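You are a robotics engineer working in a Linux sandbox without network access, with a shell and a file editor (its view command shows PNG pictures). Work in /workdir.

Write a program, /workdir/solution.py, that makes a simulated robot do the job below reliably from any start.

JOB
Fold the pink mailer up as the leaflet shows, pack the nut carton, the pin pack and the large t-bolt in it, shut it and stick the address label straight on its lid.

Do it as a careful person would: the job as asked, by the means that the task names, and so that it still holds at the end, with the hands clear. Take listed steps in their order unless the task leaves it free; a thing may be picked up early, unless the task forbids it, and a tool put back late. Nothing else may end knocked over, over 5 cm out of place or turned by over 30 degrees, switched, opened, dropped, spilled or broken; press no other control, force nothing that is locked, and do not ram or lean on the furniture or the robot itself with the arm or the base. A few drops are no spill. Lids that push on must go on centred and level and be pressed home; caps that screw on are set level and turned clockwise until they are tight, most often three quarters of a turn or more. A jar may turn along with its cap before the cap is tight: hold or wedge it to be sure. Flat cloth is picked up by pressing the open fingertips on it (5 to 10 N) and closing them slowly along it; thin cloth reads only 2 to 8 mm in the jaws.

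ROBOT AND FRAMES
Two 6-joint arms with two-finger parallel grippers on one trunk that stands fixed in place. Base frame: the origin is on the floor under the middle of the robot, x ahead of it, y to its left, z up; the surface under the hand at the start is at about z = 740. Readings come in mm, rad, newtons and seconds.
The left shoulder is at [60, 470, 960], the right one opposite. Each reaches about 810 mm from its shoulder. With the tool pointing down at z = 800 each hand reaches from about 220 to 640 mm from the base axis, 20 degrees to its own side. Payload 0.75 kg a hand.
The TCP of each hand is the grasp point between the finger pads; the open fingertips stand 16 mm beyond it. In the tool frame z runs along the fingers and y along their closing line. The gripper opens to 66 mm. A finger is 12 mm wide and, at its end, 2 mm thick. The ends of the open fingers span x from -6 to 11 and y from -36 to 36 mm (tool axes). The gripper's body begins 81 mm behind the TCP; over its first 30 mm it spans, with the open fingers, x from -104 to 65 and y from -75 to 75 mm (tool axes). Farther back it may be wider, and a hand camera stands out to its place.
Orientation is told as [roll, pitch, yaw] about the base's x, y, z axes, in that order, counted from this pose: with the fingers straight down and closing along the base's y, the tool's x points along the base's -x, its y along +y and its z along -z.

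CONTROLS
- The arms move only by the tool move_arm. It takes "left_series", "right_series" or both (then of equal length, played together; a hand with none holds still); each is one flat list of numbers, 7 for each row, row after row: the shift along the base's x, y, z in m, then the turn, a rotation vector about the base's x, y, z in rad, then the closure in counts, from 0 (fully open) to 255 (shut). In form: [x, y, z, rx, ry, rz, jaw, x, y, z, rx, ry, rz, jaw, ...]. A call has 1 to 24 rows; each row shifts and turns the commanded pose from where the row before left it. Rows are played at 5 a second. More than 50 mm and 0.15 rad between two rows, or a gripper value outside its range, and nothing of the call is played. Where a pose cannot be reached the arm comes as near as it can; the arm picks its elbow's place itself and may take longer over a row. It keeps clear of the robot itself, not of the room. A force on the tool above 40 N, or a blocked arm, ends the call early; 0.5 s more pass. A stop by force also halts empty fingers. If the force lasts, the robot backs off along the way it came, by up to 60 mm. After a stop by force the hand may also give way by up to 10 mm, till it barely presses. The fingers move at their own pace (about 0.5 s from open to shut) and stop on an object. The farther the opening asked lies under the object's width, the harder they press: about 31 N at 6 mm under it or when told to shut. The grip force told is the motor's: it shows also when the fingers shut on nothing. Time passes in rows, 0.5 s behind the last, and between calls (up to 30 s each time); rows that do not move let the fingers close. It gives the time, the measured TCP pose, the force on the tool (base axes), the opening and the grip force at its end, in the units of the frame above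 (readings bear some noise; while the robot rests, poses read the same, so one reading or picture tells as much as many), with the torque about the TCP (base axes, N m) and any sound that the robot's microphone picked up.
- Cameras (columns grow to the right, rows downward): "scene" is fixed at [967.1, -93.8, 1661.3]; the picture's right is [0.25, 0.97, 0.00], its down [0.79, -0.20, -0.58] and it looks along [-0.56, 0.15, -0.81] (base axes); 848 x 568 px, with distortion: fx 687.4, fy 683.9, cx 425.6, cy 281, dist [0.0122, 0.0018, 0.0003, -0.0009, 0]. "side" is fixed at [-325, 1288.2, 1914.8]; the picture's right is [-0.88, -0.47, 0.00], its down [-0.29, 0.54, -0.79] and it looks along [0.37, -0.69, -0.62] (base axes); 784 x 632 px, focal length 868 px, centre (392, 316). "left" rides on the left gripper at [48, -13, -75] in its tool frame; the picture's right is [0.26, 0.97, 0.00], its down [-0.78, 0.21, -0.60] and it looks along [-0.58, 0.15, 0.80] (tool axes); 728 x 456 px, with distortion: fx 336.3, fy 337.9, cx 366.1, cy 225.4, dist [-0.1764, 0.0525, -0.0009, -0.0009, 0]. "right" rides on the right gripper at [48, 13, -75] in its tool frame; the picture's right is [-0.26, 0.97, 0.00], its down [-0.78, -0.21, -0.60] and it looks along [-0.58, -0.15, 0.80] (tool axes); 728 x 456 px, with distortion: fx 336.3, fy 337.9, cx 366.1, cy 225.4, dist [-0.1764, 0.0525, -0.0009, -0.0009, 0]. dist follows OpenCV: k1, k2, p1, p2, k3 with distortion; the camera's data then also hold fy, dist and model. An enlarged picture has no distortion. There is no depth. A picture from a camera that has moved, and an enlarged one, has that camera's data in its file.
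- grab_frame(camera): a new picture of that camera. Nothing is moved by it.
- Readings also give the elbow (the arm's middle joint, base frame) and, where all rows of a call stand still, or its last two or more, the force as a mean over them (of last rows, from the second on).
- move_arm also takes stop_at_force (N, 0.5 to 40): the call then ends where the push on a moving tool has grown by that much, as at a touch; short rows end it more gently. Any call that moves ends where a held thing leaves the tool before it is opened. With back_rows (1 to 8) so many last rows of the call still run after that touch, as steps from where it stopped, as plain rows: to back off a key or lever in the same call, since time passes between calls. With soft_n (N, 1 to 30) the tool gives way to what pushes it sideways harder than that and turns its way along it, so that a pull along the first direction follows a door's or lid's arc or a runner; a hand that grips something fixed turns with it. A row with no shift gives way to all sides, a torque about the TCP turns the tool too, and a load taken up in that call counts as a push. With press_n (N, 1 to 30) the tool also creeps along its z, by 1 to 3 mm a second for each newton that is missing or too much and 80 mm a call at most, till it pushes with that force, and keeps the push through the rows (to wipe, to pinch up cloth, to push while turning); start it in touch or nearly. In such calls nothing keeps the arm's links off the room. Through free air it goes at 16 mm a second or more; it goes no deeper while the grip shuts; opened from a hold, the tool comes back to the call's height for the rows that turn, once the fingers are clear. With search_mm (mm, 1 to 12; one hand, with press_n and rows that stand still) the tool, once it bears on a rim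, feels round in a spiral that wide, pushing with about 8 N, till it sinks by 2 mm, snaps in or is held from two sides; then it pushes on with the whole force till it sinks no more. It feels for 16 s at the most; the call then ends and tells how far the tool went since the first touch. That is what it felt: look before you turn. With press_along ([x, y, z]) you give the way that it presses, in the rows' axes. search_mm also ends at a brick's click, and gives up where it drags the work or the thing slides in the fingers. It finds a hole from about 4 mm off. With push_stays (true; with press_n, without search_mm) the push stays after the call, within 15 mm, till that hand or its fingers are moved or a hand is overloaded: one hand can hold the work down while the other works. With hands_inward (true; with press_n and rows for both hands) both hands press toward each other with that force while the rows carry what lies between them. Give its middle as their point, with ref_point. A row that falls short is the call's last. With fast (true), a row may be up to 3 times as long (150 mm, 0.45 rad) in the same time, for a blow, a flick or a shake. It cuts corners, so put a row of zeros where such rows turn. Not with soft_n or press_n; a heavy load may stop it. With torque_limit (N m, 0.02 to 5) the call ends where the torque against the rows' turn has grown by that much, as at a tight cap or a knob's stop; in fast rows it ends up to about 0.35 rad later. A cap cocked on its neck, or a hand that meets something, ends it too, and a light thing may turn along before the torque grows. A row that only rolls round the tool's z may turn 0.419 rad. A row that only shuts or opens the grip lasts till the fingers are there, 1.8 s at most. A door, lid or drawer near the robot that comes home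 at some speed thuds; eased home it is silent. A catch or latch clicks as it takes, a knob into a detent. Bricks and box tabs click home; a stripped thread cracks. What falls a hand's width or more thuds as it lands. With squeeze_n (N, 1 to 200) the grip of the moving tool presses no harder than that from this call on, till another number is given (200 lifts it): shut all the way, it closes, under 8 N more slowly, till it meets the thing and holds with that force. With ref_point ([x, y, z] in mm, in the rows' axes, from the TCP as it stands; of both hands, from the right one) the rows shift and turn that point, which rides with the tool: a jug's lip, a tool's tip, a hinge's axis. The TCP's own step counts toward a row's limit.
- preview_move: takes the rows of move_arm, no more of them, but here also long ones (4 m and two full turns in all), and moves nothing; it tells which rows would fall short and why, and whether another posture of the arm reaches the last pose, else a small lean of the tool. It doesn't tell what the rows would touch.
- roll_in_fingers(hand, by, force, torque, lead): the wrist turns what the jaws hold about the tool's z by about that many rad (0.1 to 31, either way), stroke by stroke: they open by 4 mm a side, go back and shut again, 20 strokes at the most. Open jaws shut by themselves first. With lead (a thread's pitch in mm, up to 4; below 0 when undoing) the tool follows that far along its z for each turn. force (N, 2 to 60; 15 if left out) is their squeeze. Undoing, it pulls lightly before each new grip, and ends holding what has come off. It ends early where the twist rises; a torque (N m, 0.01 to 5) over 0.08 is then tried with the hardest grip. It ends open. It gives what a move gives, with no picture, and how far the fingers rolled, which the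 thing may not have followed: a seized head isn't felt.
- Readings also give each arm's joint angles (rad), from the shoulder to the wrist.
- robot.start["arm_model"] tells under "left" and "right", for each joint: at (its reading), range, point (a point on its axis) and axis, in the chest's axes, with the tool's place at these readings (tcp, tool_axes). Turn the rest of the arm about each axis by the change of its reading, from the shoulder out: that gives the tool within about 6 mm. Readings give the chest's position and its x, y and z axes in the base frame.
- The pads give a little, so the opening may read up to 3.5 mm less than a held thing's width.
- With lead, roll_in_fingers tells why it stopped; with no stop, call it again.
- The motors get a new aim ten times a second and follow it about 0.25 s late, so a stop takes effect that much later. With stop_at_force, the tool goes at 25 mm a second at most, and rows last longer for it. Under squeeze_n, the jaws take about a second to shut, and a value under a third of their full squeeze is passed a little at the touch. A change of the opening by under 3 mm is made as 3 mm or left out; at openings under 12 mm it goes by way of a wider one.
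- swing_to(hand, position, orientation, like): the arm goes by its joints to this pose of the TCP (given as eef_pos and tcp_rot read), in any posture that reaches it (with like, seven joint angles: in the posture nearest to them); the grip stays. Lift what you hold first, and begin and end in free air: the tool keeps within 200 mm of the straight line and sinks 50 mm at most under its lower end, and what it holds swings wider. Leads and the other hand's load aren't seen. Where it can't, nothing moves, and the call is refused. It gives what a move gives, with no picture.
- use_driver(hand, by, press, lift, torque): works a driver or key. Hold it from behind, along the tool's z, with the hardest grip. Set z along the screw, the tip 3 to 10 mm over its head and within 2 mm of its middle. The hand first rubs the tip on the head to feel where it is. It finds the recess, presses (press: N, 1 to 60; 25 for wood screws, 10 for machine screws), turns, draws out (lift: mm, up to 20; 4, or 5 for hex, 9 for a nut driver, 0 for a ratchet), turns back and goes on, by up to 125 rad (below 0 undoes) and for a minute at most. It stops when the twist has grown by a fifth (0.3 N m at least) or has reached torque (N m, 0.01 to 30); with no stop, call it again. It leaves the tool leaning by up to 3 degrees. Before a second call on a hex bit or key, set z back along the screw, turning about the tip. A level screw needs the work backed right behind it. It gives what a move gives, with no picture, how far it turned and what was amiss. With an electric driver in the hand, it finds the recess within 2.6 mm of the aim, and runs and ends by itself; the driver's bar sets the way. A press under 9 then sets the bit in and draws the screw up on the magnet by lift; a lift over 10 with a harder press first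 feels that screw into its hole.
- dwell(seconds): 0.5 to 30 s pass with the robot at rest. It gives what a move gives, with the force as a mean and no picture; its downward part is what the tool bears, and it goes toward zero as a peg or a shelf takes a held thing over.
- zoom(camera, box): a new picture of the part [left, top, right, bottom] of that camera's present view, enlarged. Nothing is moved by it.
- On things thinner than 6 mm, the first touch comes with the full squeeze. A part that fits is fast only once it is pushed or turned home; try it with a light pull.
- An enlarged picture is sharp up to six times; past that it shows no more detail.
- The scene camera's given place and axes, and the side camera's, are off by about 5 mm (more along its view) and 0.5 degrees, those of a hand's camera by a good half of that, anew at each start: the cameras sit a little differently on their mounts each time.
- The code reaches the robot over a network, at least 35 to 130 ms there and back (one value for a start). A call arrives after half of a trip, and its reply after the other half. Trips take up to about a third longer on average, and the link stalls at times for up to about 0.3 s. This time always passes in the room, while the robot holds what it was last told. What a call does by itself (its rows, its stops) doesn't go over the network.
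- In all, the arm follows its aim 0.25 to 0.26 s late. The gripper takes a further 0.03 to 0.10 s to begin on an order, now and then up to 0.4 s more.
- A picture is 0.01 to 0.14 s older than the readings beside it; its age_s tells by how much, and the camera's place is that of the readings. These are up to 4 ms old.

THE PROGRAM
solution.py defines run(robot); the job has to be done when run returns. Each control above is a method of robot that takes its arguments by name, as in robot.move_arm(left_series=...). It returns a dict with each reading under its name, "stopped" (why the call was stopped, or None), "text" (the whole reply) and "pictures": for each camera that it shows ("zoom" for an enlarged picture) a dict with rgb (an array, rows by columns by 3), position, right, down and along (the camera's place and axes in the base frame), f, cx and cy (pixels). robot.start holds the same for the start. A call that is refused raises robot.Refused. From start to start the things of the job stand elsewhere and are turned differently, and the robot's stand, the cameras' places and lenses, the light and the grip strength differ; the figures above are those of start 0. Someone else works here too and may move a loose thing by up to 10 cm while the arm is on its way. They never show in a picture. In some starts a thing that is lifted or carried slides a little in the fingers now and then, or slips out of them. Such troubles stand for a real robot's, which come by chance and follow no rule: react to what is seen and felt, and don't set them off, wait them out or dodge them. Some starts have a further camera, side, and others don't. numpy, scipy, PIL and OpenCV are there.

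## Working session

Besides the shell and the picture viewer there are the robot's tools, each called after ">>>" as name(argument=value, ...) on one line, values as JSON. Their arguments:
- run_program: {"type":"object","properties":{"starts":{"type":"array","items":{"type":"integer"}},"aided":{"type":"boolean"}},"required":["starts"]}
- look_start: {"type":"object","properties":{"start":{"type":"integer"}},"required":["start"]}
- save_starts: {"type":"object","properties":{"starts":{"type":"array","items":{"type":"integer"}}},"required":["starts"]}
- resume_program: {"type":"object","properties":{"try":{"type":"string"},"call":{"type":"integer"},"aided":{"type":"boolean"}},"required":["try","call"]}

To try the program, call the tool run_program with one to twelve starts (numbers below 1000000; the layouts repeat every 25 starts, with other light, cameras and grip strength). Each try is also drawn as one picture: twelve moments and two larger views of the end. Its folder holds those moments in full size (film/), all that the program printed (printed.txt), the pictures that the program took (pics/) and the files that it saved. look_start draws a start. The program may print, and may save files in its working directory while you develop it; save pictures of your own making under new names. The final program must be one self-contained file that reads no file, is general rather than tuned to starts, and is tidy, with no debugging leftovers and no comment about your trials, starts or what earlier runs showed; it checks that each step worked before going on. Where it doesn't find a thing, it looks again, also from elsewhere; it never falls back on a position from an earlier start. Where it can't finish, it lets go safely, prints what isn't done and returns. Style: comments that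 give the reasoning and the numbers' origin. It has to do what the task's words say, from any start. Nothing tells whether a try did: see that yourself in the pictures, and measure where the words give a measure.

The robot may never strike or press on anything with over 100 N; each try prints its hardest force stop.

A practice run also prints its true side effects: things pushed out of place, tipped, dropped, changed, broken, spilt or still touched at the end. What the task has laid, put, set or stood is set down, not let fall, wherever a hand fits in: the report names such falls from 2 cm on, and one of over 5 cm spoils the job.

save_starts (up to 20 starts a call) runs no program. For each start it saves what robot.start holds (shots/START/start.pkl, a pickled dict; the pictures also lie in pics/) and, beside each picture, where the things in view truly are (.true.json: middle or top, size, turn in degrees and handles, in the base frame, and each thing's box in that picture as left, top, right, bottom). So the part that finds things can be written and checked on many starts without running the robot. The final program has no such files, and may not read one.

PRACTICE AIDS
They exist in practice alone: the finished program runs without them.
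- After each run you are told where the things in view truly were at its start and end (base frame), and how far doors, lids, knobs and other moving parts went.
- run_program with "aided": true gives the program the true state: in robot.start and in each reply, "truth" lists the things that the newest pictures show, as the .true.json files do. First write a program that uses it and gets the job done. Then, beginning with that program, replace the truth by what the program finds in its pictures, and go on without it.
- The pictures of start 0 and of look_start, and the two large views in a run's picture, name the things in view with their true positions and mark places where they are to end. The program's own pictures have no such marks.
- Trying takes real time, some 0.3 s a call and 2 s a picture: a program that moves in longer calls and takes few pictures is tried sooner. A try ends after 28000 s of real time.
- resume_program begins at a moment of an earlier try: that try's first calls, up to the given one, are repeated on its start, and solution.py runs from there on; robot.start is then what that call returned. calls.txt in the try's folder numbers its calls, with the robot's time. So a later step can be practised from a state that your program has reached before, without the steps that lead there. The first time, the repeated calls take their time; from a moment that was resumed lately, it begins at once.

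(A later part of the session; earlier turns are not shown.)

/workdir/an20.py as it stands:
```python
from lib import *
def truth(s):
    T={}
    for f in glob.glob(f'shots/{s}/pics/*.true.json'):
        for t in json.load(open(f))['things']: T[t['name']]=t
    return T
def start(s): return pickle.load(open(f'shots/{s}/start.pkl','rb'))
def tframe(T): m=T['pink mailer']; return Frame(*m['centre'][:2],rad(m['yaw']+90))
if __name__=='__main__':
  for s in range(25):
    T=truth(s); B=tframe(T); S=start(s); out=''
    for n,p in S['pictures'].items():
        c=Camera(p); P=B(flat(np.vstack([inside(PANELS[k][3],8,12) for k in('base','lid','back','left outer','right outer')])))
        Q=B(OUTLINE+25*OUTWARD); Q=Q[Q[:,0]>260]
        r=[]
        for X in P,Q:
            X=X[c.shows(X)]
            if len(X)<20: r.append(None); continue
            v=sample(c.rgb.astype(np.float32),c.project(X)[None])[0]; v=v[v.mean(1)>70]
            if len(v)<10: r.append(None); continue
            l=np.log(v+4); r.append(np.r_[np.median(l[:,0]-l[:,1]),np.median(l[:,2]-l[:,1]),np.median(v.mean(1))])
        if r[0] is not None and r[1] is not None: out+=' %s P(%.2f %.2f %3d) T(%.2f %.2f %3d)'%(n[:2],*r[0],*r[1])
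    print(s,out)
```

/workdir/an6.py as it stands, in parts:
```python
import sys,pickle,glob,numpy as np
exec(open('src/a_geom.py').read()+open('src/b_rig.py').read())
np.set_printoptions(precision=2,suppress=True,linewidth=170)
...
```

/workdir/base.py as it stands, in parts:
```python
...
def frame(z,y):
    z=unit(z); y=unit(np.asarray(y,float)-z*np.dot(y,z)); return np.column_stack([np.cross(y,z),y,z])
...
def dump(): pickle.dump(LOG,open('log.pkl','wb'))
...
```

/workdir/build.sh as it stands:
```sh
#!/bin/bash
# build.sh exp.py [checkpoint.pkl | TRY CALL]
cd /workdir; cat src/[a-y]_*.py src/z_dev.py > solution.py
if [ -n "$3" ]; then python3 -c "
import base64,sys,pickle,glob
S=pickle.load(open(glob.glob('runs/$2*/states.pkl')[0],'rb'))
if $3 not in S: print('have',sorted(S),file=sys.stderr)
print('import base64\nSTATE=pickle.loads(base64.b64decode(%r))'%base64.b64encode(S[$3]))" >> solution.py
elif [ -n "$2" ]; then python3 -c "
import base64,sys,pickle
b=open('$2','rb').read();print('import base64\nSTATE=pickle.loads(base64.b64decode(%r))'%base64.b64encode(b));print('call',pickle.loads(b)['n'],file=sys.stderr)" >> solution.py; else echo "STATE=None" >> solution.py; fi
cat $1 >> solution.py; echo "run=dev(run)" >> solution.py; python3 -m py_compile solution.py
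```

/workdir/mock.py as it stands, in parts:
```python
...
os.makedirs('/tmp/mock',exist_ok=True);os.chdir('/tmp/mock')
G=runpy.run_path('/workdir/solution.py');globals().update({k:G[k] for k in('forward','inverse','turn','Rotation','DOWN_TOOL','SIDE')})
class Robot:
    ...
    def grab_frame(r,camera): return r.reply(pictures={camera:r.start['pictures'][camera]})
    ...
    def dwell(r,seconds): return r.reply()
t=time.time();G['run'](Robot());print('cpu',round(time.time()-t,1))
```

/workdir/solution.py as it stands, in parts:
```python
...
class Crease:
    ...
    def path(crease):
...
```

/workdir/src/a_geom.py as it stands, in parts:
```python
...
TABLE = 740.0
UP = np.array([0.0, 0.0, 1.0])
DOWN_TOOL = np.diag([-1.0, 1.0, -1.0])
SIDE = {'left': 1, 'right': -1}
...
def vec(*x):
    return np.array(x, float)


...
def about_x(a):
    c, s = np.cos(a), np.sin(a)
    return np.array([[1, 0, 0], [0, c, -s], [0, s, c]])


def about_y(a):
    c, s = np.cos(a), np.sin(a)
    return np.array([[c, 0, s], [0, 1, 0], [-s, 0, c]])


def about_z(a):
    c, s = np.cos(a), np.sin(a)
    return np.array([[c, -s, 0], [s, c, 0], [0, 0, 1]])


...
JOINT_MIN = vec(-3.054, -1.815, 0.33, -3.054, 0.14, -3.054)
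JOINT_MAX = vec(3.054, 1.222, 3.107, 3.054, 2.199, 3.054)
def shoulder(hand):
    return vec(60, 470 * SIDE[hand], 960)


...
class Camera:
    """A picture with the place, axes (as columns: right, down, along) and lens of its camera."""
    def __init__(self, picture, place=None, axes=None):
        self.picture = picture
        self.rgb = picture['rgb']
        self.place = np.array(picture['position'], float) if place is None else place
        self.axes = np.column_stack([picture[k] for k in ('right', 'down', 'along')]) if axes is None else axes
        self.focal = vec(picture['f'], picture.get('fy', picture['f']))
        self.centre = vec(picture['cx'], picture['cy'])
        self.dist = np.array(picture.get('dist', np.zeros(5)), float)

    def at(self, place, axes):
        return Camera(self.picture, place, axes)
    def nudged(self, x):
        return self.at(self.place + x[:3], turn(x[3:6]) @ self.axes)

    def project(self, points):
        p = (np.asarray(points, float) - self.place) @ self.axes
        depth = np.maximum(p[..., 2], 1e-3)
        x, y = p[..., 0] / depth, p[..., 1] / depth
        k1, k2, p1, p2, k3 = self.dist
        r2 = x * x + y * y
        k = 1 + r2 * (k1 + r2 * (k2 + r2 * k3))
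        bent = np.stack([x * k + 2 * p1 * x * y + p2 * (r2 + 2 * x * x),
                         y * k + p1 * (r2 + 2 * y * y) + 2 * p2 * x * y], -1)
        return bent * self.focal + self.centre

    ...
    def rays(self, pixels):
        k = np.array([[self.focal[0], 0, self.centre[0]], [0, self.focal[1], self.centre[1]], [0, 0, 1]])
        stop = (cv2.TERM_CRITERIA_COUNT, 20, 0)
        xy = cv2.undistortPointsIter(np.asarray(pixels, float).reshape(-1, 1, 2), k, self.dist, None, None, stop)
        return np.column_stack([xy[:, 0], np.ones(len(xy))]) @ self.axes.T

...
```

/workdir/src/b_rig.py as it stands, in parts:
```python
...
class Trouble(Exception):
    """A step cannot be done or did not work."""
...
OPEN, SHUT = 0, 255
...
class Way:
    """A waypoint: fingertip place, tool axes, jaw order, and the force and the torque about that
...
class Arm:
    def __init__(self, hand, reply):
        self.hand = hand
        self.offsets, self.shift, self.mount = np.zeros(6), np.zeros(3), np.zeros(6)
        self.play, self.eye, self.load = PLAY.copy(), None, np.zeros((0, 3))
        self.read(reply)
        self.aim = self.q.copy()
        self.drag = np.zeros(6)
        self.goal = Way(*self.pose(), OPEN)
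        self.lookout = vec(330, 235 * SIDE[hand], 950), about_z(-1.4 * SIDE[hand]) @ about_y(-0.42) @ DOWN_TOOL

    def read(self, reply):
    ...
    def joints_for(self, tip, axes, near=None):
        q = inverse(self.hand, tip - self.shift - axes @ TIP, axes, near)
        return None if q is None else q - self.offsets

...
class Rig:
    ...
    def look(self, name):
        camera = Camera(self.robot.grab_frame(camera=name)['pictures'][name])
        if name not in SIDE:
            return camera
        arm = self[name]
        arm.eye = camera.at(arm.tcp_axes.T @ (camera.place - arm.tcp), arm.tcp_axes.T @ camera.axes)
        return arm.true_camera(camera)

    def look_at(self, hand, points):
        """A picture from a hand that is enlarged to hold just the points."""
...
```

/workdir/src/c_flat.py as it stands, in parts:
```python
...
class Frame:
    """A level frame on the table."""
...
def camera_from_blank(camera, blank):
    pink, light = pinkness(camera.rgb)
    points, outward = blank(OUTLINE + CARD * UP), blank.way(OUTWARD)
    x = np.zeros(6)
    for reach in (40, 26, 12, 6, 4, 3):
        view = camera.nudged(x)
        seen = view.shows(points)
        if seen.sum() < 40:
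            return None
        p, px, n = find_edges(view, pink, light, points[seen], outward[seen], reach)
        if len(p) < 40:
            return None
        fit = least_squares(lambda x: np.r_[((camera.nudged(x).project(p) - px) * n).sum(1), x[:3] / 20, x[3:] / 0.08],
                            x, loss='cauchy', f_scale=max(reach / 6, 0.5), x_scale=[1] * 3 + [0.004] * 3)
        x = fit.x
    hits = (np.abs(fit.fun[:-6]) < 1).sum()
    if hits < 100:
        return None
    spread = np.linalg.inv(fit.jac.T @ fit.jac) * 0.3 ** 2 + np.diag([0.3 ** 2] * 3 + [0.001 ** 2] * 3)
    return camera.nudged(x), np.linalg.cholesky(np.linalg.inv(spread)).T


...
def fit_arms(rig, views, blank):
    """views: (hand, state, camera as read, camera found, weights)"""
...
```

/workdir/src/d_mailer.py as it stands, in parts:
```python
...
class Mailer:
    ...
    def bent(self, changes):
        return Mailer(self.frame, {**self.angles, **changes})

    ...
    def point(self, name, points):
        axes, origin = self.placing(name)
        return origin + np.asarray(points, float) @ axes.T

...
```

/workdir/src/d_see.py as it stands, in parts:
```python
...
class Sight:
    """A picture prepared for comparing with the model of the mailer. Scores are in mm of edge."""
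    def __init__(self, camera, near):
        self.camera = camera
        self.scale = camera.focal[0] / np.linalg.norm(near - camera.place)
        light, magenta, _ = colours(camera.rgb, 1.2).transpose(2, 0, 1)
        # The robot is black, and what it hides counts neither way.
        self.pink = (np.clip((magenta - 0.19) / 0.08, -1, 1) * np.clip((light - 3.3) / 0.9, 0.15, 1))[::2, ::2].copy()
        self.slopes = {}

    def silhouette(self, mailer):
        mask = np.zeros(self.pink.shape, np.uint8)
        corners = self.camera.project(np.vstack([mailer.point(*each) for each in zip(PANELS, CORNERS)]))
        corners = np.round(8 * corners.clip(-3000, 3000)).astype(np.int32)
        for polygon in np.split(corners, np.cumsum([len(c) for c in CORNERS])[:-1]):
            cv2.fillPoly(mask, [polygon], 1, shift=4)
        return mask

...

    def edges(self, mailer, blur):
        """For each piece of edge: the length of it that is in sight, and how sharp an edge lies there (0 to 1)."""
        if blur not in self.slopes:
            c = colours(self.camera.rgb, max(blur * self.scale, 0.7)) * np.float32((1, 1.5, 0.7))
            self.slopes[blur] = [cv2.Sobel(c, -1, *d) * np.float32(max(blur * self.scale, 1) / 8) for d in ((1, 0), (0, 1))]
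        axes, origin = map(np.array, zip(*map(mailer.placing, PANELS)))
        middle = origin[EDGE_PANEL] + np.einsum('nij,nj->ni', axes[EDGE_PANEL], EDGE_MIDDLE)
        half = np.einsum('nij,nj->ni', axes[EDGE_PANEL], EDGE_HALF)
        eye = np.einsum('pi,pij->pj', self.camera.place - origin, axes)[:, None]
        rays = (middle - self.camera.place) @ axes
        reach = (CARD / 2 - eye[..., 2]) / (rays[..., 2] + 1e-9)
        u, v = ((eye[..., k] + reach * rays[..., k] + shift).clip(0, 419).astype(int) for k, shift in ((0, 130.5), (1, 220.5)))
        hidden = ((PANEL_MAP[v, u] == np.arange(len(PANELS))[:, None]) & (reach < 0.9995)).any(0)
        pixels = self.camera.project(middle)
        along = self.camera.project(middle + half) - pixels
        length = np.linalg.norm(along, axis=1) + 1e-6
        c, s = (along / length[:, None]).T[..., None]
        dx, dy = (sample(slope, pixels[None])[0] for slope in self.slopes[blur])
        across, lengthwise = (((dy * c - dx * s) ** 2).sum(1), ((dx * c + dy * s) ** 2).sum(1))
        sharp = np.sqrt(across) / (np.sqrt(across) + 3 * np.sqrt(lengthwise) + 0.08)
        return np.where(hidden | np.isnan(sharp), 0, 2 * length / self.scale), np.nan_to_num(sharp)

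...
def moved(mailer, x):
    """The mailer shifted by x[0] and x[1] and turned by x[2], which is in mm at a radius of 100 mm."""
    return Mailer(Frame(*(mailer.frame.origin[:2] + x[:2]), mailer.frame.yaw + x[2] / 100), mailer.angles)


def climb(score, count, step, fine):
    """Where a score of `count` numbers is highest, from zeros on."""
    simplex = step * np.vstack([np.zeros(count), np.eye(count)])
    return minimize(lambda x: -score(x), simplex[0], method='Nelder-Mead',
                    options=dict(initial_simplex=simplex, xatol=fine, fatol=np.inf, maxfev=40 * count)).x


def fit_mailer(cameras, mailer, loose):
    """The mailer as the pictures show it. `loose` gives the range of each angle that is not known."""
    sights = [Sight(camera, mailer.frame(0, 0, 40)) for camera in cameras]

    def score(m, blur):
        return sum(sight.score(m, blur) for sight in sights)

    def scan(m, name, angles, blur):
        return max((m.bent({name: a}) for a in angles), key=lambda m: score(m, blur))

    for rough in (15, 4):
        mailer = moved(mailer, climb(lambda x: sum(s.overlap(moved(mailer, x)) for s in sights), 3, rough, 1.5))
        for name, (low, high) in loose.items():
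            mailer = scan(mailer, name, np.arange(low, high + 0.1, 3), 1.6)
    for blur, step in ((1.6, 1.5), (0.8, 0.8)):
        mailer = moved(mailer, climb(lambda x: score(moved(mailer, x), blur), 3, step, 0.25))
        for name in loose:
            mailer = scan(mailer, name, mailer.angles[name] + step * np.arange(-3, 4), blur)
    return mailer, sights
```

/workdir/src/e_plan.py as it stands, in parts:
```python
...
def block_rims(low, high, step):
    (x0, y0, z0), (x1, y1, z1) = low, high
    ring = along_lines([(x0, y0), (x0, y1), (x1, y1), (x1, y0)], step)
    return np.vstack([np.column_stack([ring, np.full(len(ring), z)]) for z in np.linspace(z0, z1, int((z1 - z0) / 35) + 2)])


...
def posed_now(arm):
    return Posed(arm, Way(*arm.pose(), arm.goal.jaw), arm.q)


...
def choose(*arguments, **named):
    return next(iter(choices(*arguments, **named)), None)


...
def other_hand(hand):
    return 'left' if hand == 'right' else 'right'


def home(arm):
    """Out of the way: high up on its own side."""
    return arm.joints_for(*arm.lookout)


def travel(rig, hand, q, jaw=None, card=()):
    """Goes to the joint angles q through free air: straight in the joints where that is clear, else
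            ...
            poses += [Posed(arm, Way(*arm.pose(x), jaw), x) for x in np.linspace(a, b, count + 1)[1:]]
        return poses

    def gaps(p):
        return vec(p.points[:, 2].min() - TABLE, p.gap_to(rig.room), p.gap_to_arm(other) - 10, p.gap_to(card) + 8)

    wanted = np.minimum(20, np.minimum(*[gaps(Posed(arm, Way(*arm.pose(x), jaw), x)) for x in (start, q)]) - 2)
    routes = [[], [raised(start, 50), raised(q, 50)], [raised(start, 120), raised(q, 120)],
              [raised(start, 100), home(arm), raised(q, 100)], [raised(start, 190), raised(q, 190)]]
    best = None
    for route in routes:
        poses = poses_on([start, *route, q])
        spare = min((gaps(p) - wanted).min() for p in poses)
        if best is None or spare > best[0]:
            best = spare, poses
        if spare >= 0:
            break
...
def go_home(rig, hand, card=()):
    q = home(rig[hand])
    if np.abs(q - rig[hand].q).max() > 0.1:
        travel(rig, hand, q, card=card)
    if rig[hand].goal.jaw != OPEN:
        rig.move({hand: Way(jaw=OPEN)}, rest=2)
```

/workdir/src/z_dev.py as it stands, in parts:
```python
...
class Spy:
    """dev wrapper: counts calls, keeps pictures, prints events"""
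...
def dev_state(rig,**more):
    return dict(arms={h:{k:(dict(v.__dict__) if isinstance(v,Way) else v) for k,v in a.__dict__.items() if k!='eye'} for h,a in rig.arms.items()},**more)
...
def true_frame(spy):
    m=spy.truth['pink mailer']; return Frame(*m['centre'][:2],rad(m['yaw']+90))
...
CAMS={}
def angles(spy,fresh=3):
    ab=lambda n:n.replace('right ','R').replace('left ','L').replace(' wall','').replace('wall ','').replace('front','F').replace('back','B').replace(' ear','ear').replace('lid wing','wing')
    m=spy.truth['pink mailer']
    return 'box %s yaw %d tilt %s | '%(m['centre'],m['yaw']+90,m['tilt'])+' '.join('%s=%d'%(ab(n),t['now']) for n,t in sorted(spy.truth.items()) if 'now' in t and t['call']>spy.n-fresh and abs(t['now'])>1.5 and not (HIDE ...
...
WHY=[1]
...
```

```bash
cd /workdir; python3 - <<'E'
s=open('src/a_geom.py').read()
s=s.replace('''    def project(self, points):''','''    def plain(self):
        """The same view without the distortion of the lens."""
        if not self.dist.any():
            return self
        picture = dict(self.picture, rgb=cv2.undistort(self.rgb, self.matrix, self.dist), dist=np.zeros(5))
        return Camera(picture, self.place, self.axes)

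    def project(self, points):''')
s=s.replace('''        self.dist = np.array(picture.get('dist', np.zeros(5)), float)
''','''        self.dist = np.array(picture.get('dist', np.zeros(5)), float)
        self.matrix = np.vstack([np.column_stack([np.diag(self.focal), self.centre]), UP])
''')
s=s.replace('''        k = np.array([[self.focal[0], 0, self.centre[0]], [0, self.focal[1], self.centre[1]], [0, 0, 1]])
''','').replace("reshape(-1, 1, 2), k, self.dist","reshape(-1, 1, 2), self.matrix, self.dist")
open('src/a_geom.py','w').write(s)
s=open('src/d_see.py').read()
s=s.replace("""        self.camera = camera
        self.scale""","""        self.camera = camera = camera.plain()
        self.scale""")
old=s[s.index("def fit_mailer("):]
new='''def fit_mailer(cameras, mailer, loose):
    """The mailer as the pictures show it. `loose` gives the range of each angle that is not known."""
    sights = [Sight(camera, mailer.frame(0, 0, 40)) for camera in cameras]

    def score(m, blur):
        return sum(sight.score(m, blur) for sight in sights)

    def scan(m):
        for name, (low, high) in loose.items():
            m = max((m.bent({name: a}) for a in np.arange(low, high + 0.1, 3)), key=lambda m: score(m, 1.6))
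        return m

    def cover(m, step):
        return moved(m, climb(lambda x: sum(sight.overlap(moved(m, x)) for sight in sights), 3, step, 1.5))

    def polish(m, blur):
        def varied(x):
            return moved(m, x).bent({name: m.angles[name] + by for name, by in zip(loose, x[3:])})
        return varied(climb(lambda x: score(varied(x), blur), 3 + len(loose), 1.5 * blur, 0.3))

    # Either it is about where it was, or it has been shifted.
    guesses = scan(mailer), scan(cover(scan(cover(mailer, 20)), 4))
    return polish(max((polish(m, 1.6) for m in guesses), key=lambda m: score(m, 1.6)), 0.8), sights


def rough_blank(cameras):
    """The flat blank, wherever it lies before the robot, and the share of it that is seen pink."""
    sights = [Sight(camera, vec(350, 0, TABLE)) for camera in cameras]

    def overlap(m):
        return sum(sight.overlap(m) for sight in sights)

    guesses = [Mailer(Frame(330, y, yaw)) for y in (-180, 0, 180) for yaw in (-1.2, -0.6, 0, 0.6, 1.2)]
    blank = max((moved(m, climb(lambda x: overlap(moved(m, x)), 3, 30, 3)) for m in guesses), key=overlap)
    return blank.frame, max(sight.share(blank) for sight in sights)
'''
s=s.replace(old,new)
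s=s.replace('''    def edges(self''','''    def share(self, mailer):
        """Of what the model covers and the robot does not hide: 1 if all is pink, -1 if nothing is."""
        under = self.pink[self.silhouette(mailer) > 0]
        return under.sum() / (np.abs(under).sum() + 2000 * self.scale ** 2 / 4 * 0.1)

    def edges(self''')
open('src/d_see.py','w').write(s)

s=open('src/c_flat.py').read()
s=s.replace("""    x = np.zeros(6)
    for reach in (40, 26, 12, 6, 4, 3):""","""    sight, model = Sight(camera, blank.origin), Mailer(blank)
    plain = sight.camera

    def overlap(x):
        sight.camera = plain.nudged(np.r_[0, 0, 0, x])
        return sight.overlap(model) - 1e5 * x @ x

    x = np.r_[0, 0, 0, climb(overlap, 3, 0.04, 0.004)]
    for reach in (20, 12, 6, 4, 3):""")
open('src/c_flat.py','w').write(s)
E
cat > src/i_main.py <<'E'


# ---------------------------------------------------------------------------------------------
# Looking round.
# ---------------------------------------------------------------------------------------------
def arm_axes(hand, point, lean, swing=0.0, roll=0.0):
    """Tool axes told from the upright plane through the shoulder and a point."""
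    d = point - shoulder(hand)
    return about_z(np.arctan2(d[1], d[0])) @ about_x(swing) @ about_y(-lean) @ DOWN_TOOL @ about_z(roll)


def reach_toward(arm, tip, axes):
    """Joint angles for a pose, or for the nearest one on the way to the middle of the arm's reach."""
    middle = shoulder(arm.hand) + vec(270, -170 * SIDE[arm.hand], 30)
    for share in np.arange(0, 1.01, 0.04):
        q = arm.joints_for(tip + share * (middle - tip), axes)
        if q is not None and q[2] > 0.55 and q[4] > 0.3 and (q > JOINT_MIN + 0.1).all() and (q < JOINT_MAX - 0.1).all():
            return q
    raise Trouble(f'the {arm.hand} hand does not get near {np.round(tip)}')


def set_lookouts(rig, frame):
    """Each hand waits 235 mm to its side of the mailer, where its camera sees it between the open fingers."""
    for hand, s in SIDE.items():
        tip = vec(np.clip(frame.origin[0] - 30, 290, 360), frame.origin[1] + 235 * s, 950)
        rig[hand].lookout = reach_toward(rig[hand], tip, about_z(-1.4 * s) @ about_y(-0.42) @ DOWN_TOOL)


def look_down(rig, hand, point, distance, roll=0.0, card=()):
    """Sets a hand's camera so that it has the point in the upper part of its picture, clear of the fingers."""
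    def stroke(option):
        axes = arm_axes(hand, point, *option)
        return [Way(point - axes @ (vec(42, 0, -91) + distance * vec(-0.24, 0, 0.97)), axes, OPEN)]

    options = [(2 * (lean + 0.1) ** 2 + 2 * swing ** 2 + 0.3 * by ** 2, (lean, swing, roll + by))
               for lean in np.arange(-0.2, 0.9, 0.15) for swing in (-0.3, 0, 0.3) for by in (-0.7, 0, 0.7)]
    plan = choose(rig, hand, options, stroke, card, [posed_now(rig[other_hand(hand)])])
    if plan:
        travel(rig, hand, plan.poses[0].q, OPEN, card)
    return bool(plan)


# Tip (u, v, height) over the blank, then lean, swing and roll, for the left hand; mirrored for the right.
CALIBRATION_POSES = [((-40, 130, 230), 0.1, 0, -0.6), ((-60, 110, 150), 0.45, 0.3, -0.9), ((-40, 40, 140), 0.35, -0.3, 0),
                     ((60, 100, 130), 0.1, 0.25, 0.7), ((20, 190, 130), 0.55, -0.1, 0.2), ((-30, 120, 210), -0.1, -0.2, -0.3)]


def calibrate(rig):
    """Finds the blank, and fits the errors of both arms to pictures of it."""
    set_lookouts(rig, Frame(360, 0, 0))
    for hand in sorted(SIDE, key=lambda h: -rig[h].tcp[1] * SIDE[h]):
        go_home(rig, hand)
    blank, share = rough_blank([rig.look(name) for name in ('scene', *SIDE)])
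    print('rough', blank.origin, np.degrees(blank.yaw), share)
    set_lookouts(rig, blank)
    go_home(rig, 'right')
    views = []
    for hand, s in SIDE.items():
        arm = rig[hand]
        for pose in CALIBRATION_POSES + [None]:
            q = arm.lookout
            if pose:
                (u, v, z), lean, swing, roll = pose
                tip = blank(u, v * s, z)
                tip[0] = max(tip[0], 260)
                q = reach_toward(arm, tip, arm_axes(hand, tip, lean, swing * s, roll * s))
            travel(rig, hand, q, OPEN)
            told = Camera(rig.robot.grab_frame(camera=hand)['pictures'][hand])
            found = camera_from_blank(told, blank)
            KEEP_VIEW(hand, arm, told, found)
            if found:
                views.append((hand, (arm.q, arm.tcp, arm.tcp_axes), told, *found))
    blank, misfit = fit_arms(rig, views, blank)
    print('calibrated', len(views), misfit, blank.origin, np.degrees(blank.yaw))
    for arm in rig.arms.values():
        arm.goal = Way(*arm.pose(), OPEN)
        print(np.degrees(arm.offsets), arm.shift, arm.mount[:3], np.degrees(arm.mount[3:]))
    set_lookouts(rig, blank)
    return Mailer(blank)
E
python3 - <<'E'
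s=open('/workdir/src/b_rig.py').read()
s=s.replace("        self.lookout = vec(330, 235 * SIDE[hand], 950), about_z(-1.4 * SIDE[hand]) @ about_y(-0.42) @ DOWN_TOOL\n","        self.lookout = self.q\n")
open('/workdir/src/b_rig.py','w').write(s)
s=open('/workdir/src/e_plan.py').read()
s=s.replace('''def home(arm):
    """Out of the way: high up on its own side."""
    return arm.joints_for(*arm.lookout)


''','').replace("home(arm), raised","arm.lookout, raised").replace("q = home(rig[hand])","q = rig[hand].lookout")
open('/workdir/src/e_plan.py','w').write(s)
E
cat >> src/z_dev.py <<'E'
VIEWS=[]
def KEEP_VIEW(hand,arm,told,found): VIEWS.append((hand,(arm.q,arm.tcp,arm.tcp_axes),told.picture,bool(found)))
def pk(c): return (c.picture,c.place,c.axes)
E
cat > e40.py <<'E'
WHY[0]=0
def run(robot):
    robot=Spy(robot); rig=Rig(robot); CAMS.update(robot.start['pictures']); D={}
    try:
        M=calibrate(rig); B=M.frame; T=true_frame(robot); print('true',T.origin,np.degrees(T.yaw),'t',robot.t)
        EXTRA.update(B=(*B.origin[:2],B.yaw),cams={k:dict(v,rgb=np.zeros(v['rgb'].shape[:2]+(0,),'u1')) for k,v in CAMS.items()})
        D['B']=EXTRA['B']; D['scene']=pk(rig.look('scene')); print('== call',robot.n)
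        for h,pts in(('left',[(400,300),(650,50)]),('right',[(380,-420),(650,-200)])):
            for i,p in enumerate(pts):
                ok=look_down(rig,h,vec(*p,TABLE),460); print(h,p,ok,rig[h].pose()[0])
                D[h,i]=pk(rig.look(h))
                if i==0:
                    t=robot.truth['nut carton' if h=='left' else 'address label']['centre']; P=vec(*t)+block_rims((-110,-110,0),(110,110,0),30)*(1 if h=='left' else .8)
                    look_down(rig,h,vec(*t),420 if h=='left' else 300); D[h,'z']=pk(rig.look_at(h,P))
            go_home(rig,h)
    finally:
        D['truth']=robot.truth; D['views']=VIEWS; D['arms']=dev_state(rig)['arms']; pickle.dump(D,open('open.pkl','wb'))
E
python3 t_fit.py | tail -22; cat > t_rough.py <<'E'
from an20 import *
import time
for s in range(25):
    S=start(s); T=tframe(truth(s)); t=time.time(); B,sh=rough_blank([Camera(S['pictures'][n]) for n in('scene','left','right')])
    print(s,(B.origin-T.origin)[:2],'%.1f %.2f %.1fs'%(np.degrees(B.yaw-T.yaw),sh,time.time()-t))
E
python3 t_rough.py
```

```text
037_455 [-1.3 -1.6] -0.2 {'right inner': (22, 18)} 0.3s
037_455 [-1.2 -1.4] -0.2 {'right inner': (22, 18)} 0.3s
037_505 [0.  0.3] 0.3 {'lid': (-1, -1), 'flap': (0, 0)} 1.0s
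037_505 [0.2 0.4] 0.3 {'lid': (0, -1), 'flap': (0, 0)} 1.0s
040_603 [-0.2  0.3] 0.2 {'flap': (83, 82)} 0.5s
040_603 [-0.   0.3] 0.0 {'flap': (83, 82)} 0.5s
044_600 [-0.7  1. ] -0.1 {'flap': (63, 64)} 0.5s
044_600 [-0.7  0.9] 0.0 {'flap': (64, 64)} 0.6s
044_623 [-1.3  0. ] -0.2 {'left wing': (92, 88), 'right wing': (1, 0)} 0.8s
044_623 [-1.3  0.1] -0.2 {'left wing': (87, 88), 'right wing': (1, 0)} 0.9s
044_646 [-0.6  0. ] -0.5 {'flap': (64, 64), 'left wing': (90, 88), 'right wing': (90, 89)} 1.1s
044_646 [-0.6  0.1] -0.4 {'flap': (64, 64), 'left wing': (91, 88), 'right wing': (90, 89)} 1.3s
040_683 [0.6 0.3] -0.4 {'lid': (2, 4), 'flap': (68, 67)} 0.9s
040_683 [0.5 0.3] -0.4 {'lid': (2, 4), 'flap': (68, 67)} 0.9s
042_693 [-1.8  1.1] -0.8 {'lid': (80, 79)} 0.5s
042_693 [-1.8  1.1] -0.7 {'lid': (80, 79)} 0.5s
045_662 [-1.3  0.6] -0.5 {'lid': (41, 41), 'flap': (63, 63)} 0.9s
045_662 [-1.3  0.4] -0.5 {'lid': (41, 41), 'flap': (63, 63)} 0.8s
045_695 [-2.5  1.2] -0.3 {'lid': (55, 58), 'flap': (62, 63)} 0.8s
045_695 [-2.5  1.2] -0.3 {'lid': (55, 58), 'flap': (63, 63)} 0.8s
047_704 [-0.9  1.2] -0.6 {'lid': (89, 91)} 0.5s
047_704 [-0.9  1.2] -0.6 {'lid': (89, 91)} 0.5s
0 [-1.5 -1.7] -1.4 0.91 0.6s
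1 [ 3.9 -3. ] -0.3 0.92 0.6s
2 [1.9 6. ] -0.4 0.95 0.5s
3 [ -6.5 -17.3] 2.0 0.80 0.6s
4 [ -5.2 -11.7] 1.9 0.94 0.5s
5 [ 1.3 10.9] 0.7 0.89 0.6s
6 [-6.8 -3.4] 1.4 0.97 0.6s
7 [ 5.1 -1.7] 2.9 0.90 0.6s
8 [-15.4   2. ] -0.7 0.98 0.5s
9 [-9.2  2.9] -1.4 0.92 0.6s
10 [-5.8 -4. ] 1.5 0.97 0.5s
11 [-0.5 -2.1] -0.6 0.94 0.6s
12 [  2.6 -18.5] 3.8 0.89 0.6s
13 [-2.6 -3.1] -0.9 0.92 0.6s
14 [-8.8  2.3] 0.7 0.93 0.6s
15 [ 0.4 -2.7] -0.0 0.93 0.6s
16 [ 7.  -5.2] 0.6 0.98 0.5s
17 [-0.2  2.7] 1.1 0.89 0.5s
18 [ 7.  15.5] 0.8 0.92 0.6s
19 [-18.8  17.1] -1.6 0.95 0.5s
20 [  4.6 -16.2] 1.6 0.98 0.5s
21 [-0.5 10.3] 0.8 0.90 0.6s
22 [-8.6 14.3] 1.5 0.87 0.5s
23 [ 6.6 -8.2] 1.2 0.87 0.5s
24 [-0.8  0.7] 1.7 0.86 0.6s
```

```bash
cd /workdir; python3 - <<'E'
s=open('mock.py').read()
s=s.replace("G=runpy.run_path('/workdir/solution.py');","G={};exec(compile(open('/workdir/solution.py').read(),'solution.py','exec'),G);")
s=s.replace("t=time.time();G['run']","""G['camera_from_blank']=lambda *a:None
def _fit(rig,views,blank): return G['true_frame'](rig.robot),np.zeros(1)
G['fit_arms']=_fit
if os.path.exists('/workdir/mock_more.py'): exec(open('/workdir/mock_more.py').read())
t=time.time();G['run']""")
open('mock.py','w').write(s)
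E
./build.sh e40.py; for s in $(seq 0 24); do echo "-- $s $(python3 mock.py $s 2>&1 | grep -E 'Trouble|Error|False|cpu|true' | tr '\n' ' ')"; done
```

```text
-- 0 true [361.   2. 740.] -3.0000000000000004 t 51.8 cpu 0.9 
-- 1 true [ 387. -165.  740.] -18.0 t 58.1 cpu 0.9 
-- 2 true [322. -67. 740.] -6.000000000000001 t 55.09999999999999 cpu 0.9 
-- 3 true [322. -52. 740.] -17.0 t 55.099999999999994 cpu 0.9 
-- 4 true [317. -29. 740.] -22.0 t 54.09999999999999 cpu 0.9 
-- 5 true [ 291. -154.  740.] 2.0 t 60.50000000000002 cpu 0.9 
-- 6 true [ 299. -116.  740.] -3.0000000000000004 t 57.900000000000006 cpu 0.9 
-- 7 true [298. -80. 740.] 14.0 t 54.900000000000006 cpu 0.9 
-- 8 true [ 359. -187.  740.] 22.0 t 60.10000000000001 cpu 0.9 
-- 9 true [304. -67. 740.] 23.0 t 54.300000000000004 cpu 0.9 
-- 10 true [319. -91. 740.] -3.0000000000000004 t 55.7 cpu 0.9 
-- 11 true [ 344. -124.  740.] -16.0 t 58.1 cpu 0.9 
-- 12 true [284. -31. 740.] -13.0 t 53.49999999999999 cpu 0.9 
-- 13 true [ 262. -201.  740.] -11.0 t 61.300000000000004 cpu 1.0 
-- 14 true [ 426. -172.  740.] -6.000000000000001 t 58.300000000000004 cpu 0.9 
-- 15 true [352. -41. 740.] -29.000000000000004 t 55.699999999999996 cpu 0.9 
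-- 16 true [337. -76. 740.] -28.0 t 57.09999999999999 cpu 0.8 
-- 17 true [ 354. -163.  740.] 0.0 t 60.50000000000001 cpu 0.9 
-- 18 true [ 300. -208.  740.] -8.0 t 60.70000000000001 cpu 0.9 
-- 19 true [ 316. -175.  740.] 2.0 t 60.70000000000002 cpu 0.9 
-- 20 true [248. -30. 740.] -33.0 t 52.9 cpu 0.8 
-- 21 true [ 356. -166.  740.] -2.0 t 60.50000000000001 cpu 0.9 
-- 22 true [351. -74. 740.] -48.00000000000001 t 56.099999999999994 cpu 0.8 
-- 23 true [338. 102. 740.] 19.0 t 56.5 cpu 0.8 
-- 24 true [ 325. -203.  740.] -27.0 t 58.900000000000006 cpu 0.9 
```

>>> run_program(starts=[1,3,8,12,13,14,18,20,22,23,24,19], aided=true)

```text
start 1: the program ran to its end; ended at 83 s after 49 calls; force stops 0; side effects: none; picture: runs/050_start1/film.png
truly, at the start (base frame, mm): pink mailer middle [387.0, -165.0, 741.0], turned -108.0 degrees; nut carton middle [470.0, 222.0, 760.0], turned -10.0 degrees; pink mailer inside top [391.0, -166.0, 742.0], turned -108.0 degrees; pin pack middle [400.0, 230.0, 761.0], turned -10.0 degrees; large t-bolt middle [538.0, 210.0, 760.0], turned -10.0 degrees; address label middle [389.0, -475.0, 815.0], turned -61.0 degrees; pink mailer front wall middle [309.0, -140.0, 741.0], turned to 0.0 degrees (shut 90.0, open 0.0); pink mailer right front ear middle [277.0, -242.0, 741.0], turned to -0.0 degrees (shut 90.0, open 0.0); pink mailer right outer wall middle [352.0, -274.0, 741.0], turned to -0.0 degrees (shut 90.0, open 0.0); pink mailer left front ear middle [343.0, -38.0, 741.0], turned to -0.0 degrees (shut 90.0, open 0.0); pink mailer right wall top middle [342.0, -304.0, 741.0], turned to 0.0 degrees (shut 90.0, open 0.0); pink mailer left outer wall middle [422.0, -55.0, 741.0], turned to -0.0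 degrees (shut 90.0, open 0.0); pink mailer back wall middle [465.0, -190.0, 741.0], turned to -0.0 degrees (shut 90.0, open 0.0); pink mailer right inner wall middle [333.0, -333.0, 741.0], turned to 0.0 degrees (shut 90.0, open 0.0); pink mailer right back ear middle [431.0, -291.0, 741.0], turned to 0.0 degrees (shut 90.0, open 0.0); pink mailer left wall top middle [432.0, -26.0, 741.0], turned to 0.0 degrees (shut 90.0, open 0.0)
truly, at the end (base frame, mm): pink mailer middle [387.0, -165.0, 741.0], turned -108.0 degrees; nut carton middle [470.0, 222.0, 760.0], turned -10.0 degrees; pink mailer inside top [391.0, -166.0, 742.0], turned -108.0 degrees; pin pack middle [400.0, 230.0, 761.0], turned -10.0 degrees; large t-bolt middle [538.0, 210.0, 760.0], turned -10.0 degrees; address label middle [389.0, -475.0, 815.0], turned -61.0 degrees; label feeder middle [426.0, -454.0, 777.0], turned -61.0 degrees; pink mailer right inner wall middle [333.0, -333.0, 741.0], turned to 0.0 degrees (shut 90.0, open 0.0); pink mailer left front ear middle [343.0, -38.0, 741.0], turned to -0.0 degrees (shut 90.0, open 0.0); pink mailer left inner wall middle [441.0, 4.0, 741.0], turned to 0.0 degrees (shut 90.0, open 0.0); pink mailer right wall top middle [342.0, -304.0, 741.0], turned to 0.0 degrees (shut 90.0, open 0.0); pink mailer left wall top middle [432.0, -26.0, 741.0], turned to 0.0 degrees (shut 90.0, open 0.0); pink mailer right outer wall middle [352.0, -274.0, 741.0], turned to -0.0 degrees (shut 90.0, open 0.0); pink mailer right back ear middle [431.0, -291.0, 741.0], turned to 0.0 degrees (shut 90.0, open 0.0); pink mailer left outer wall middle [422.0, -55.0, 741.0], turned to -0.0 degrees (shut 90.0, open 0.0); sample board middle [470.0, 222.0, 749.0],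 turned -10.0 degrees
truly, parts that move: pink mailer front wall turns from 90 (shut) to 0 (open) degrees: 0 at the start, 0 to 0 on the way, 0 at the end; pink mailer right front ear turns from 90 (shut) to 0 (open) degrees: -0 at the start, -0 to -0 on the way, -0 at the end; pink mailer right outer wall turns from 90 (shut) to 0 (open) degrees: -0 at the start, -0 to -0 on the way, -0 at the end; pink mailer left front ear turns from 90 (shut) to 0 (open) degrees: -0 at the start, -0 to -0 on the way, -0 at the end; pink mailer right wall top turns from 90 (shut) to 0 (open) degrees: 0 at the start, 0 to 0 on the way, 0 at the end; pink mailer left outer wall turns from 90 (shut) to 0 (open) degrees: -0 at the start, -0 to -0 on the way, -0 at the end; pink mailer back wall turns from 90 (shut) to 0 (open) degrees: -0 at the start, -0 to -0 on the way, -0 at the end; pink mailer right inner wall turns from 90 (shut) to 0 (open) degrees: 0 at the start, 0 to 0 on the way, 0 at the end
rough [ 387.3 -171.8  740. ] -18.95326634385228 0.967250971731001
calibrated 14 [2.4 5.4 3.5 1.  3.  4.3 2.1 2.2 3.4 2.  1.5 4.3 1.3 2.4] [ 388.3 -167.5  740. ] -18.436772209554423
[ 0.4 -0.1  0.2 -0.3 -2.1 -4. ] [-1.  -0.3 -0.1] [-0.6  2.6  1. ] [0.  0.1 0. ]
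[-0.9 -0.3  0.1  1.3  0.6 -2.3] [ 0.8 -0.4 -1.4] [ 0.1 -1.   1.1] [-0.2  0.1 -0. ]
true [ 387. -165.  740.] -18.0 t 60.4
== call 35
left (400, 300) True [ 356.8  320.2 1108.5]
left (650, 50) True [ 484.8  167.4 1035.6]
right (380, -420) True [ 332.2 -427.7 1100.7]
right (650, -200) True [ 511.7 -262.  1060.5]
last call 49

start 3: the program ran to its end; ended at 79 s after 49 calls; force stops 0; side effects: none; picture: runs/050_start3/film.png
truly, at the start (base frame, mm): pink mailer middle [322.0, -52.0, 741.0], turned -107.0 degrees; nut carton middle [311.0, 297.0, 760.0], turned 117.0 degrees; pink mailer inside top [326.0, -53.0, 742.0], turned -107.0 degrees; pin pack middle [346.0, 237.0, 761.0], turned 117.0 degrees; large t-bolt middle [279.0, 359.0, 760.0], turned 117.0 degrees; address label middle [319.0, -446.0, 815.0], turned -72.0 degrees; sample board middle [311.0, 297.0, 749.0], turned 117.0 degrees; pink mailer left inner wall middle [374.0, 117.0, 741.0], turned to 0.0 degrees (shut 90.0, open 0.0); pink mailer left wall top middle [365.0, 88.0, 741.0], turned to 0.0 degrees (shut 90.0, open 0.0); pink mailer front wall middle [244.0, -28.0, 741.0], turned to 0.0 degrees (shut 90.0, open 0.0); pink mailer right front ear middle [214.0, -131.0, 741.0], turned to -0.0 degrees (shut 90.0, open 0.0); pink mailer right outer wall middle [289.0, -162.0, 741.0], turned to -0.0 degrees (shut 90.0, open 0.0); pink mailer left outer wall middle [356.0, 58.0, 741.0], turned to -0.0 degrees (shut 90.0, open 0.0); pink mailer left back ear middle [431.0, 27.0, 741.0], turned to 0.0 degrees (shut 90.0, open 0.0); pink mailer right wall top middle [280.0, -192.0, 741.0], turned to 0.0 degrees (shut 90.0, open 0.0); pink mailer back wall middle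 [401.0, -76.0, 741.0], turned to -0.0 degrees (shut 90.0, open 0.0)
truly, at the end (base frame, mm): pink mailer middle [322.0, -52.0, 741.0], turned -107.0 degrees; nut carton middle [311.0, 297.0, 760.0], turned 117.0 degrees; pink mailer inside top [326.0, -53.0, 742.0], turned -107.0 degrees; pin pack middle [346.0, 237.0, 761.0], turned 117.0 degrees; large t-bolt middle [279.0, 359.0, 760.0], turned 117.0 degrees; address label middle [319.0, -446.0, 815.0], turned -72.0 degrees; pink mailer right inner wall middle [271.0, -221.0, 741.0], turned to 0.0 degrees (shut 90.0, open 0.0); sample board middle [311.0, 297.0, 749.0], turned 117.0 degrees; label feeder middle [360.0, -433.0, 777.0], turned -72.0 degrees; pink mailer right wall top middle [280.0, -192.0, 741.0], turned to 0.0 degrees (shut 90.0, open 0.0); pink mailer left inner wall middle [374.0, 117.0, 741.0], turned to 0.0 degrees (shut 90.0, open 0.0); pink mailer left front ear middle [276.0, 74.0, 741.0], turned to -0.0 degrees (shut 90.0, open 0.0); pink mailer left wall top middle [365.0, 88.0, 741.0], turned to 0.0 degrees (shut 90.0, open 0.0); pink mailer right outer wall middle [289.0, -162.0, 741.0], turned to -0.0 degrees (shut 90.0, open 0.0); pink mailer left outer wall middle [356.0, 58.0, 741.0], turned to -0.0 degrees (shut 90.0, open 0.0); pink mailer right back ear middle [368.0, -178.0, 741.0], turned to 0.0 degrees (shut 90.0, open 0.0)
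truly, parts that move: pink mailer left inner wall turns from 90 (shut) to 0 (open) degrees: 0 at the start, 0 to 0 on the way, 0 at the end; pink mailer left wall top turns from 90 (shut) to 0 (open) degrees: 0 at the start, 0 to 0 on the way, 0 at the end; pink mailer front wall turns from 90 (shut) to 0 (open) degrees: 0 at the start, 0 to 0 on the way, 0 at the end; pink mailer right front ear turns from 90 (shut) to 0 (open) degrees: -0 at the start, -0 to -0 on the way, -0 at the end; pink mailer right outer wall turns from 90 (shut) to 0 (open) degrees: -0 at the start, -0 to -0 on the way, -0 at the end; pink mailer left outer wall turns from 90 (shut) to 0 (open) degrees: -0 at the start, -0 to -0 on the way, -0 at the end; pink mailer left back ear turns from 90 (shut) to 0 (open) degrees: 0 at the start, 0 to 0 on the way, 0 at the end; pink mailer right wall top turns from 90 (shut) to 0 (open) degrees: 0 at the start, 0 to 0 on the way, 0 at the end
rough [312.2 -60.3 740. ] -17.117372603087045 0.7826642934440389
calibrated 14 [3.9 5.9 4.9 3.1 4.6 2.8 2.9 1.8 2.  4.4 2.6 4.3 3.7 2.2] [329.  -50.7 740. ] -17.029960222167173
[ 1.2  0.1  0.4 -4.1 -3.   2.7] [-2.6 -1.6  2.6] [-2.6 -2.4  3.1] [-0.2 -0.1 -0. ]
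[-0.9 -0.2  0.2  3.1 -2.4 -4.7] [0.1 0.1 0.4] [-0.9  1.8  1.2] [ 0.4 -0.2 -0.1]
true [322. -52. 740.] -17.0 t 54.9
== call 35
left (400, 300) True [ 357.   319.5 1099.8]
left (650, 50) True [ 487.6  166.3 1034.2]
right (380, -420) True [ 333.  -425.1 1099. ]
right (650, -200) True [ 512.2 -263.3 1058.5]
last call 49

start 8: the program ran to its end; ended at 81 s after 49 calls; force stops 0; side effects: none; picture: runs/050_start8/film.png
truly, at the start (base frame, mm): pink mailer middle [359.0, -187.0, 741.0], turned -68.0 degrees; nut carton middle [444.0, 263.0, 760.0], turned 30.0 degrees; pink mailer inside top [363.0, -185.0, 742.0], turned -68.0 degrees; pin pack middle [385.0, 225.0, 761.0], turned 30.0 degrees; large t-bolt middle [505.0, 298.0, 760.0], turned 30.0 degrees; address label middle [446.0, -447.0, 815.0], turned -65.0 degrees; pink mailer front wall middle [283.0, -217.0, 741.0], turned to 0.0 degrees (shut 90.0, open 0.0); sample board middle [444.0, 263.0, 749.0], turned 30.0 degrees; pink mailer right outer wall middle [402.0, -294.0, 741.0], turned to -0.0 degrees (shut 90.0, open 0.0); pink mailer right front ear middle [323.0, -316.0, 741.0], turned to -0.0 degrees (shut 90.0, open 0.0); pink mailer back wall middle [436.0, -156.0, 741.0], turned to -0.0 degrees (shut 90.0, open 0.0); pink mailer left inner wall middle [294.0, -22.0, 741.0], turned to 0.0 degrees (shut 90.0, open 0.0); pink mailer right wall top middle [413.0, -323.0, 741.0], turned to 0.0 degrees (shut 90.0, open 0.0); pink mailer right back ear middle [474.0, -256.0, 741.0], turned to 0.0 degrees (shut 90.0, open 0.0); pink mailer right inner wall middle [424.0, -351.0, 741.0], turned to 0.0 degrees (shut 90.0, open 0.0); pink mailer left wall top middle [305.0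, -51.0, 741.0], turned to 0.0 degrees (shut 90.0, open 0.0)
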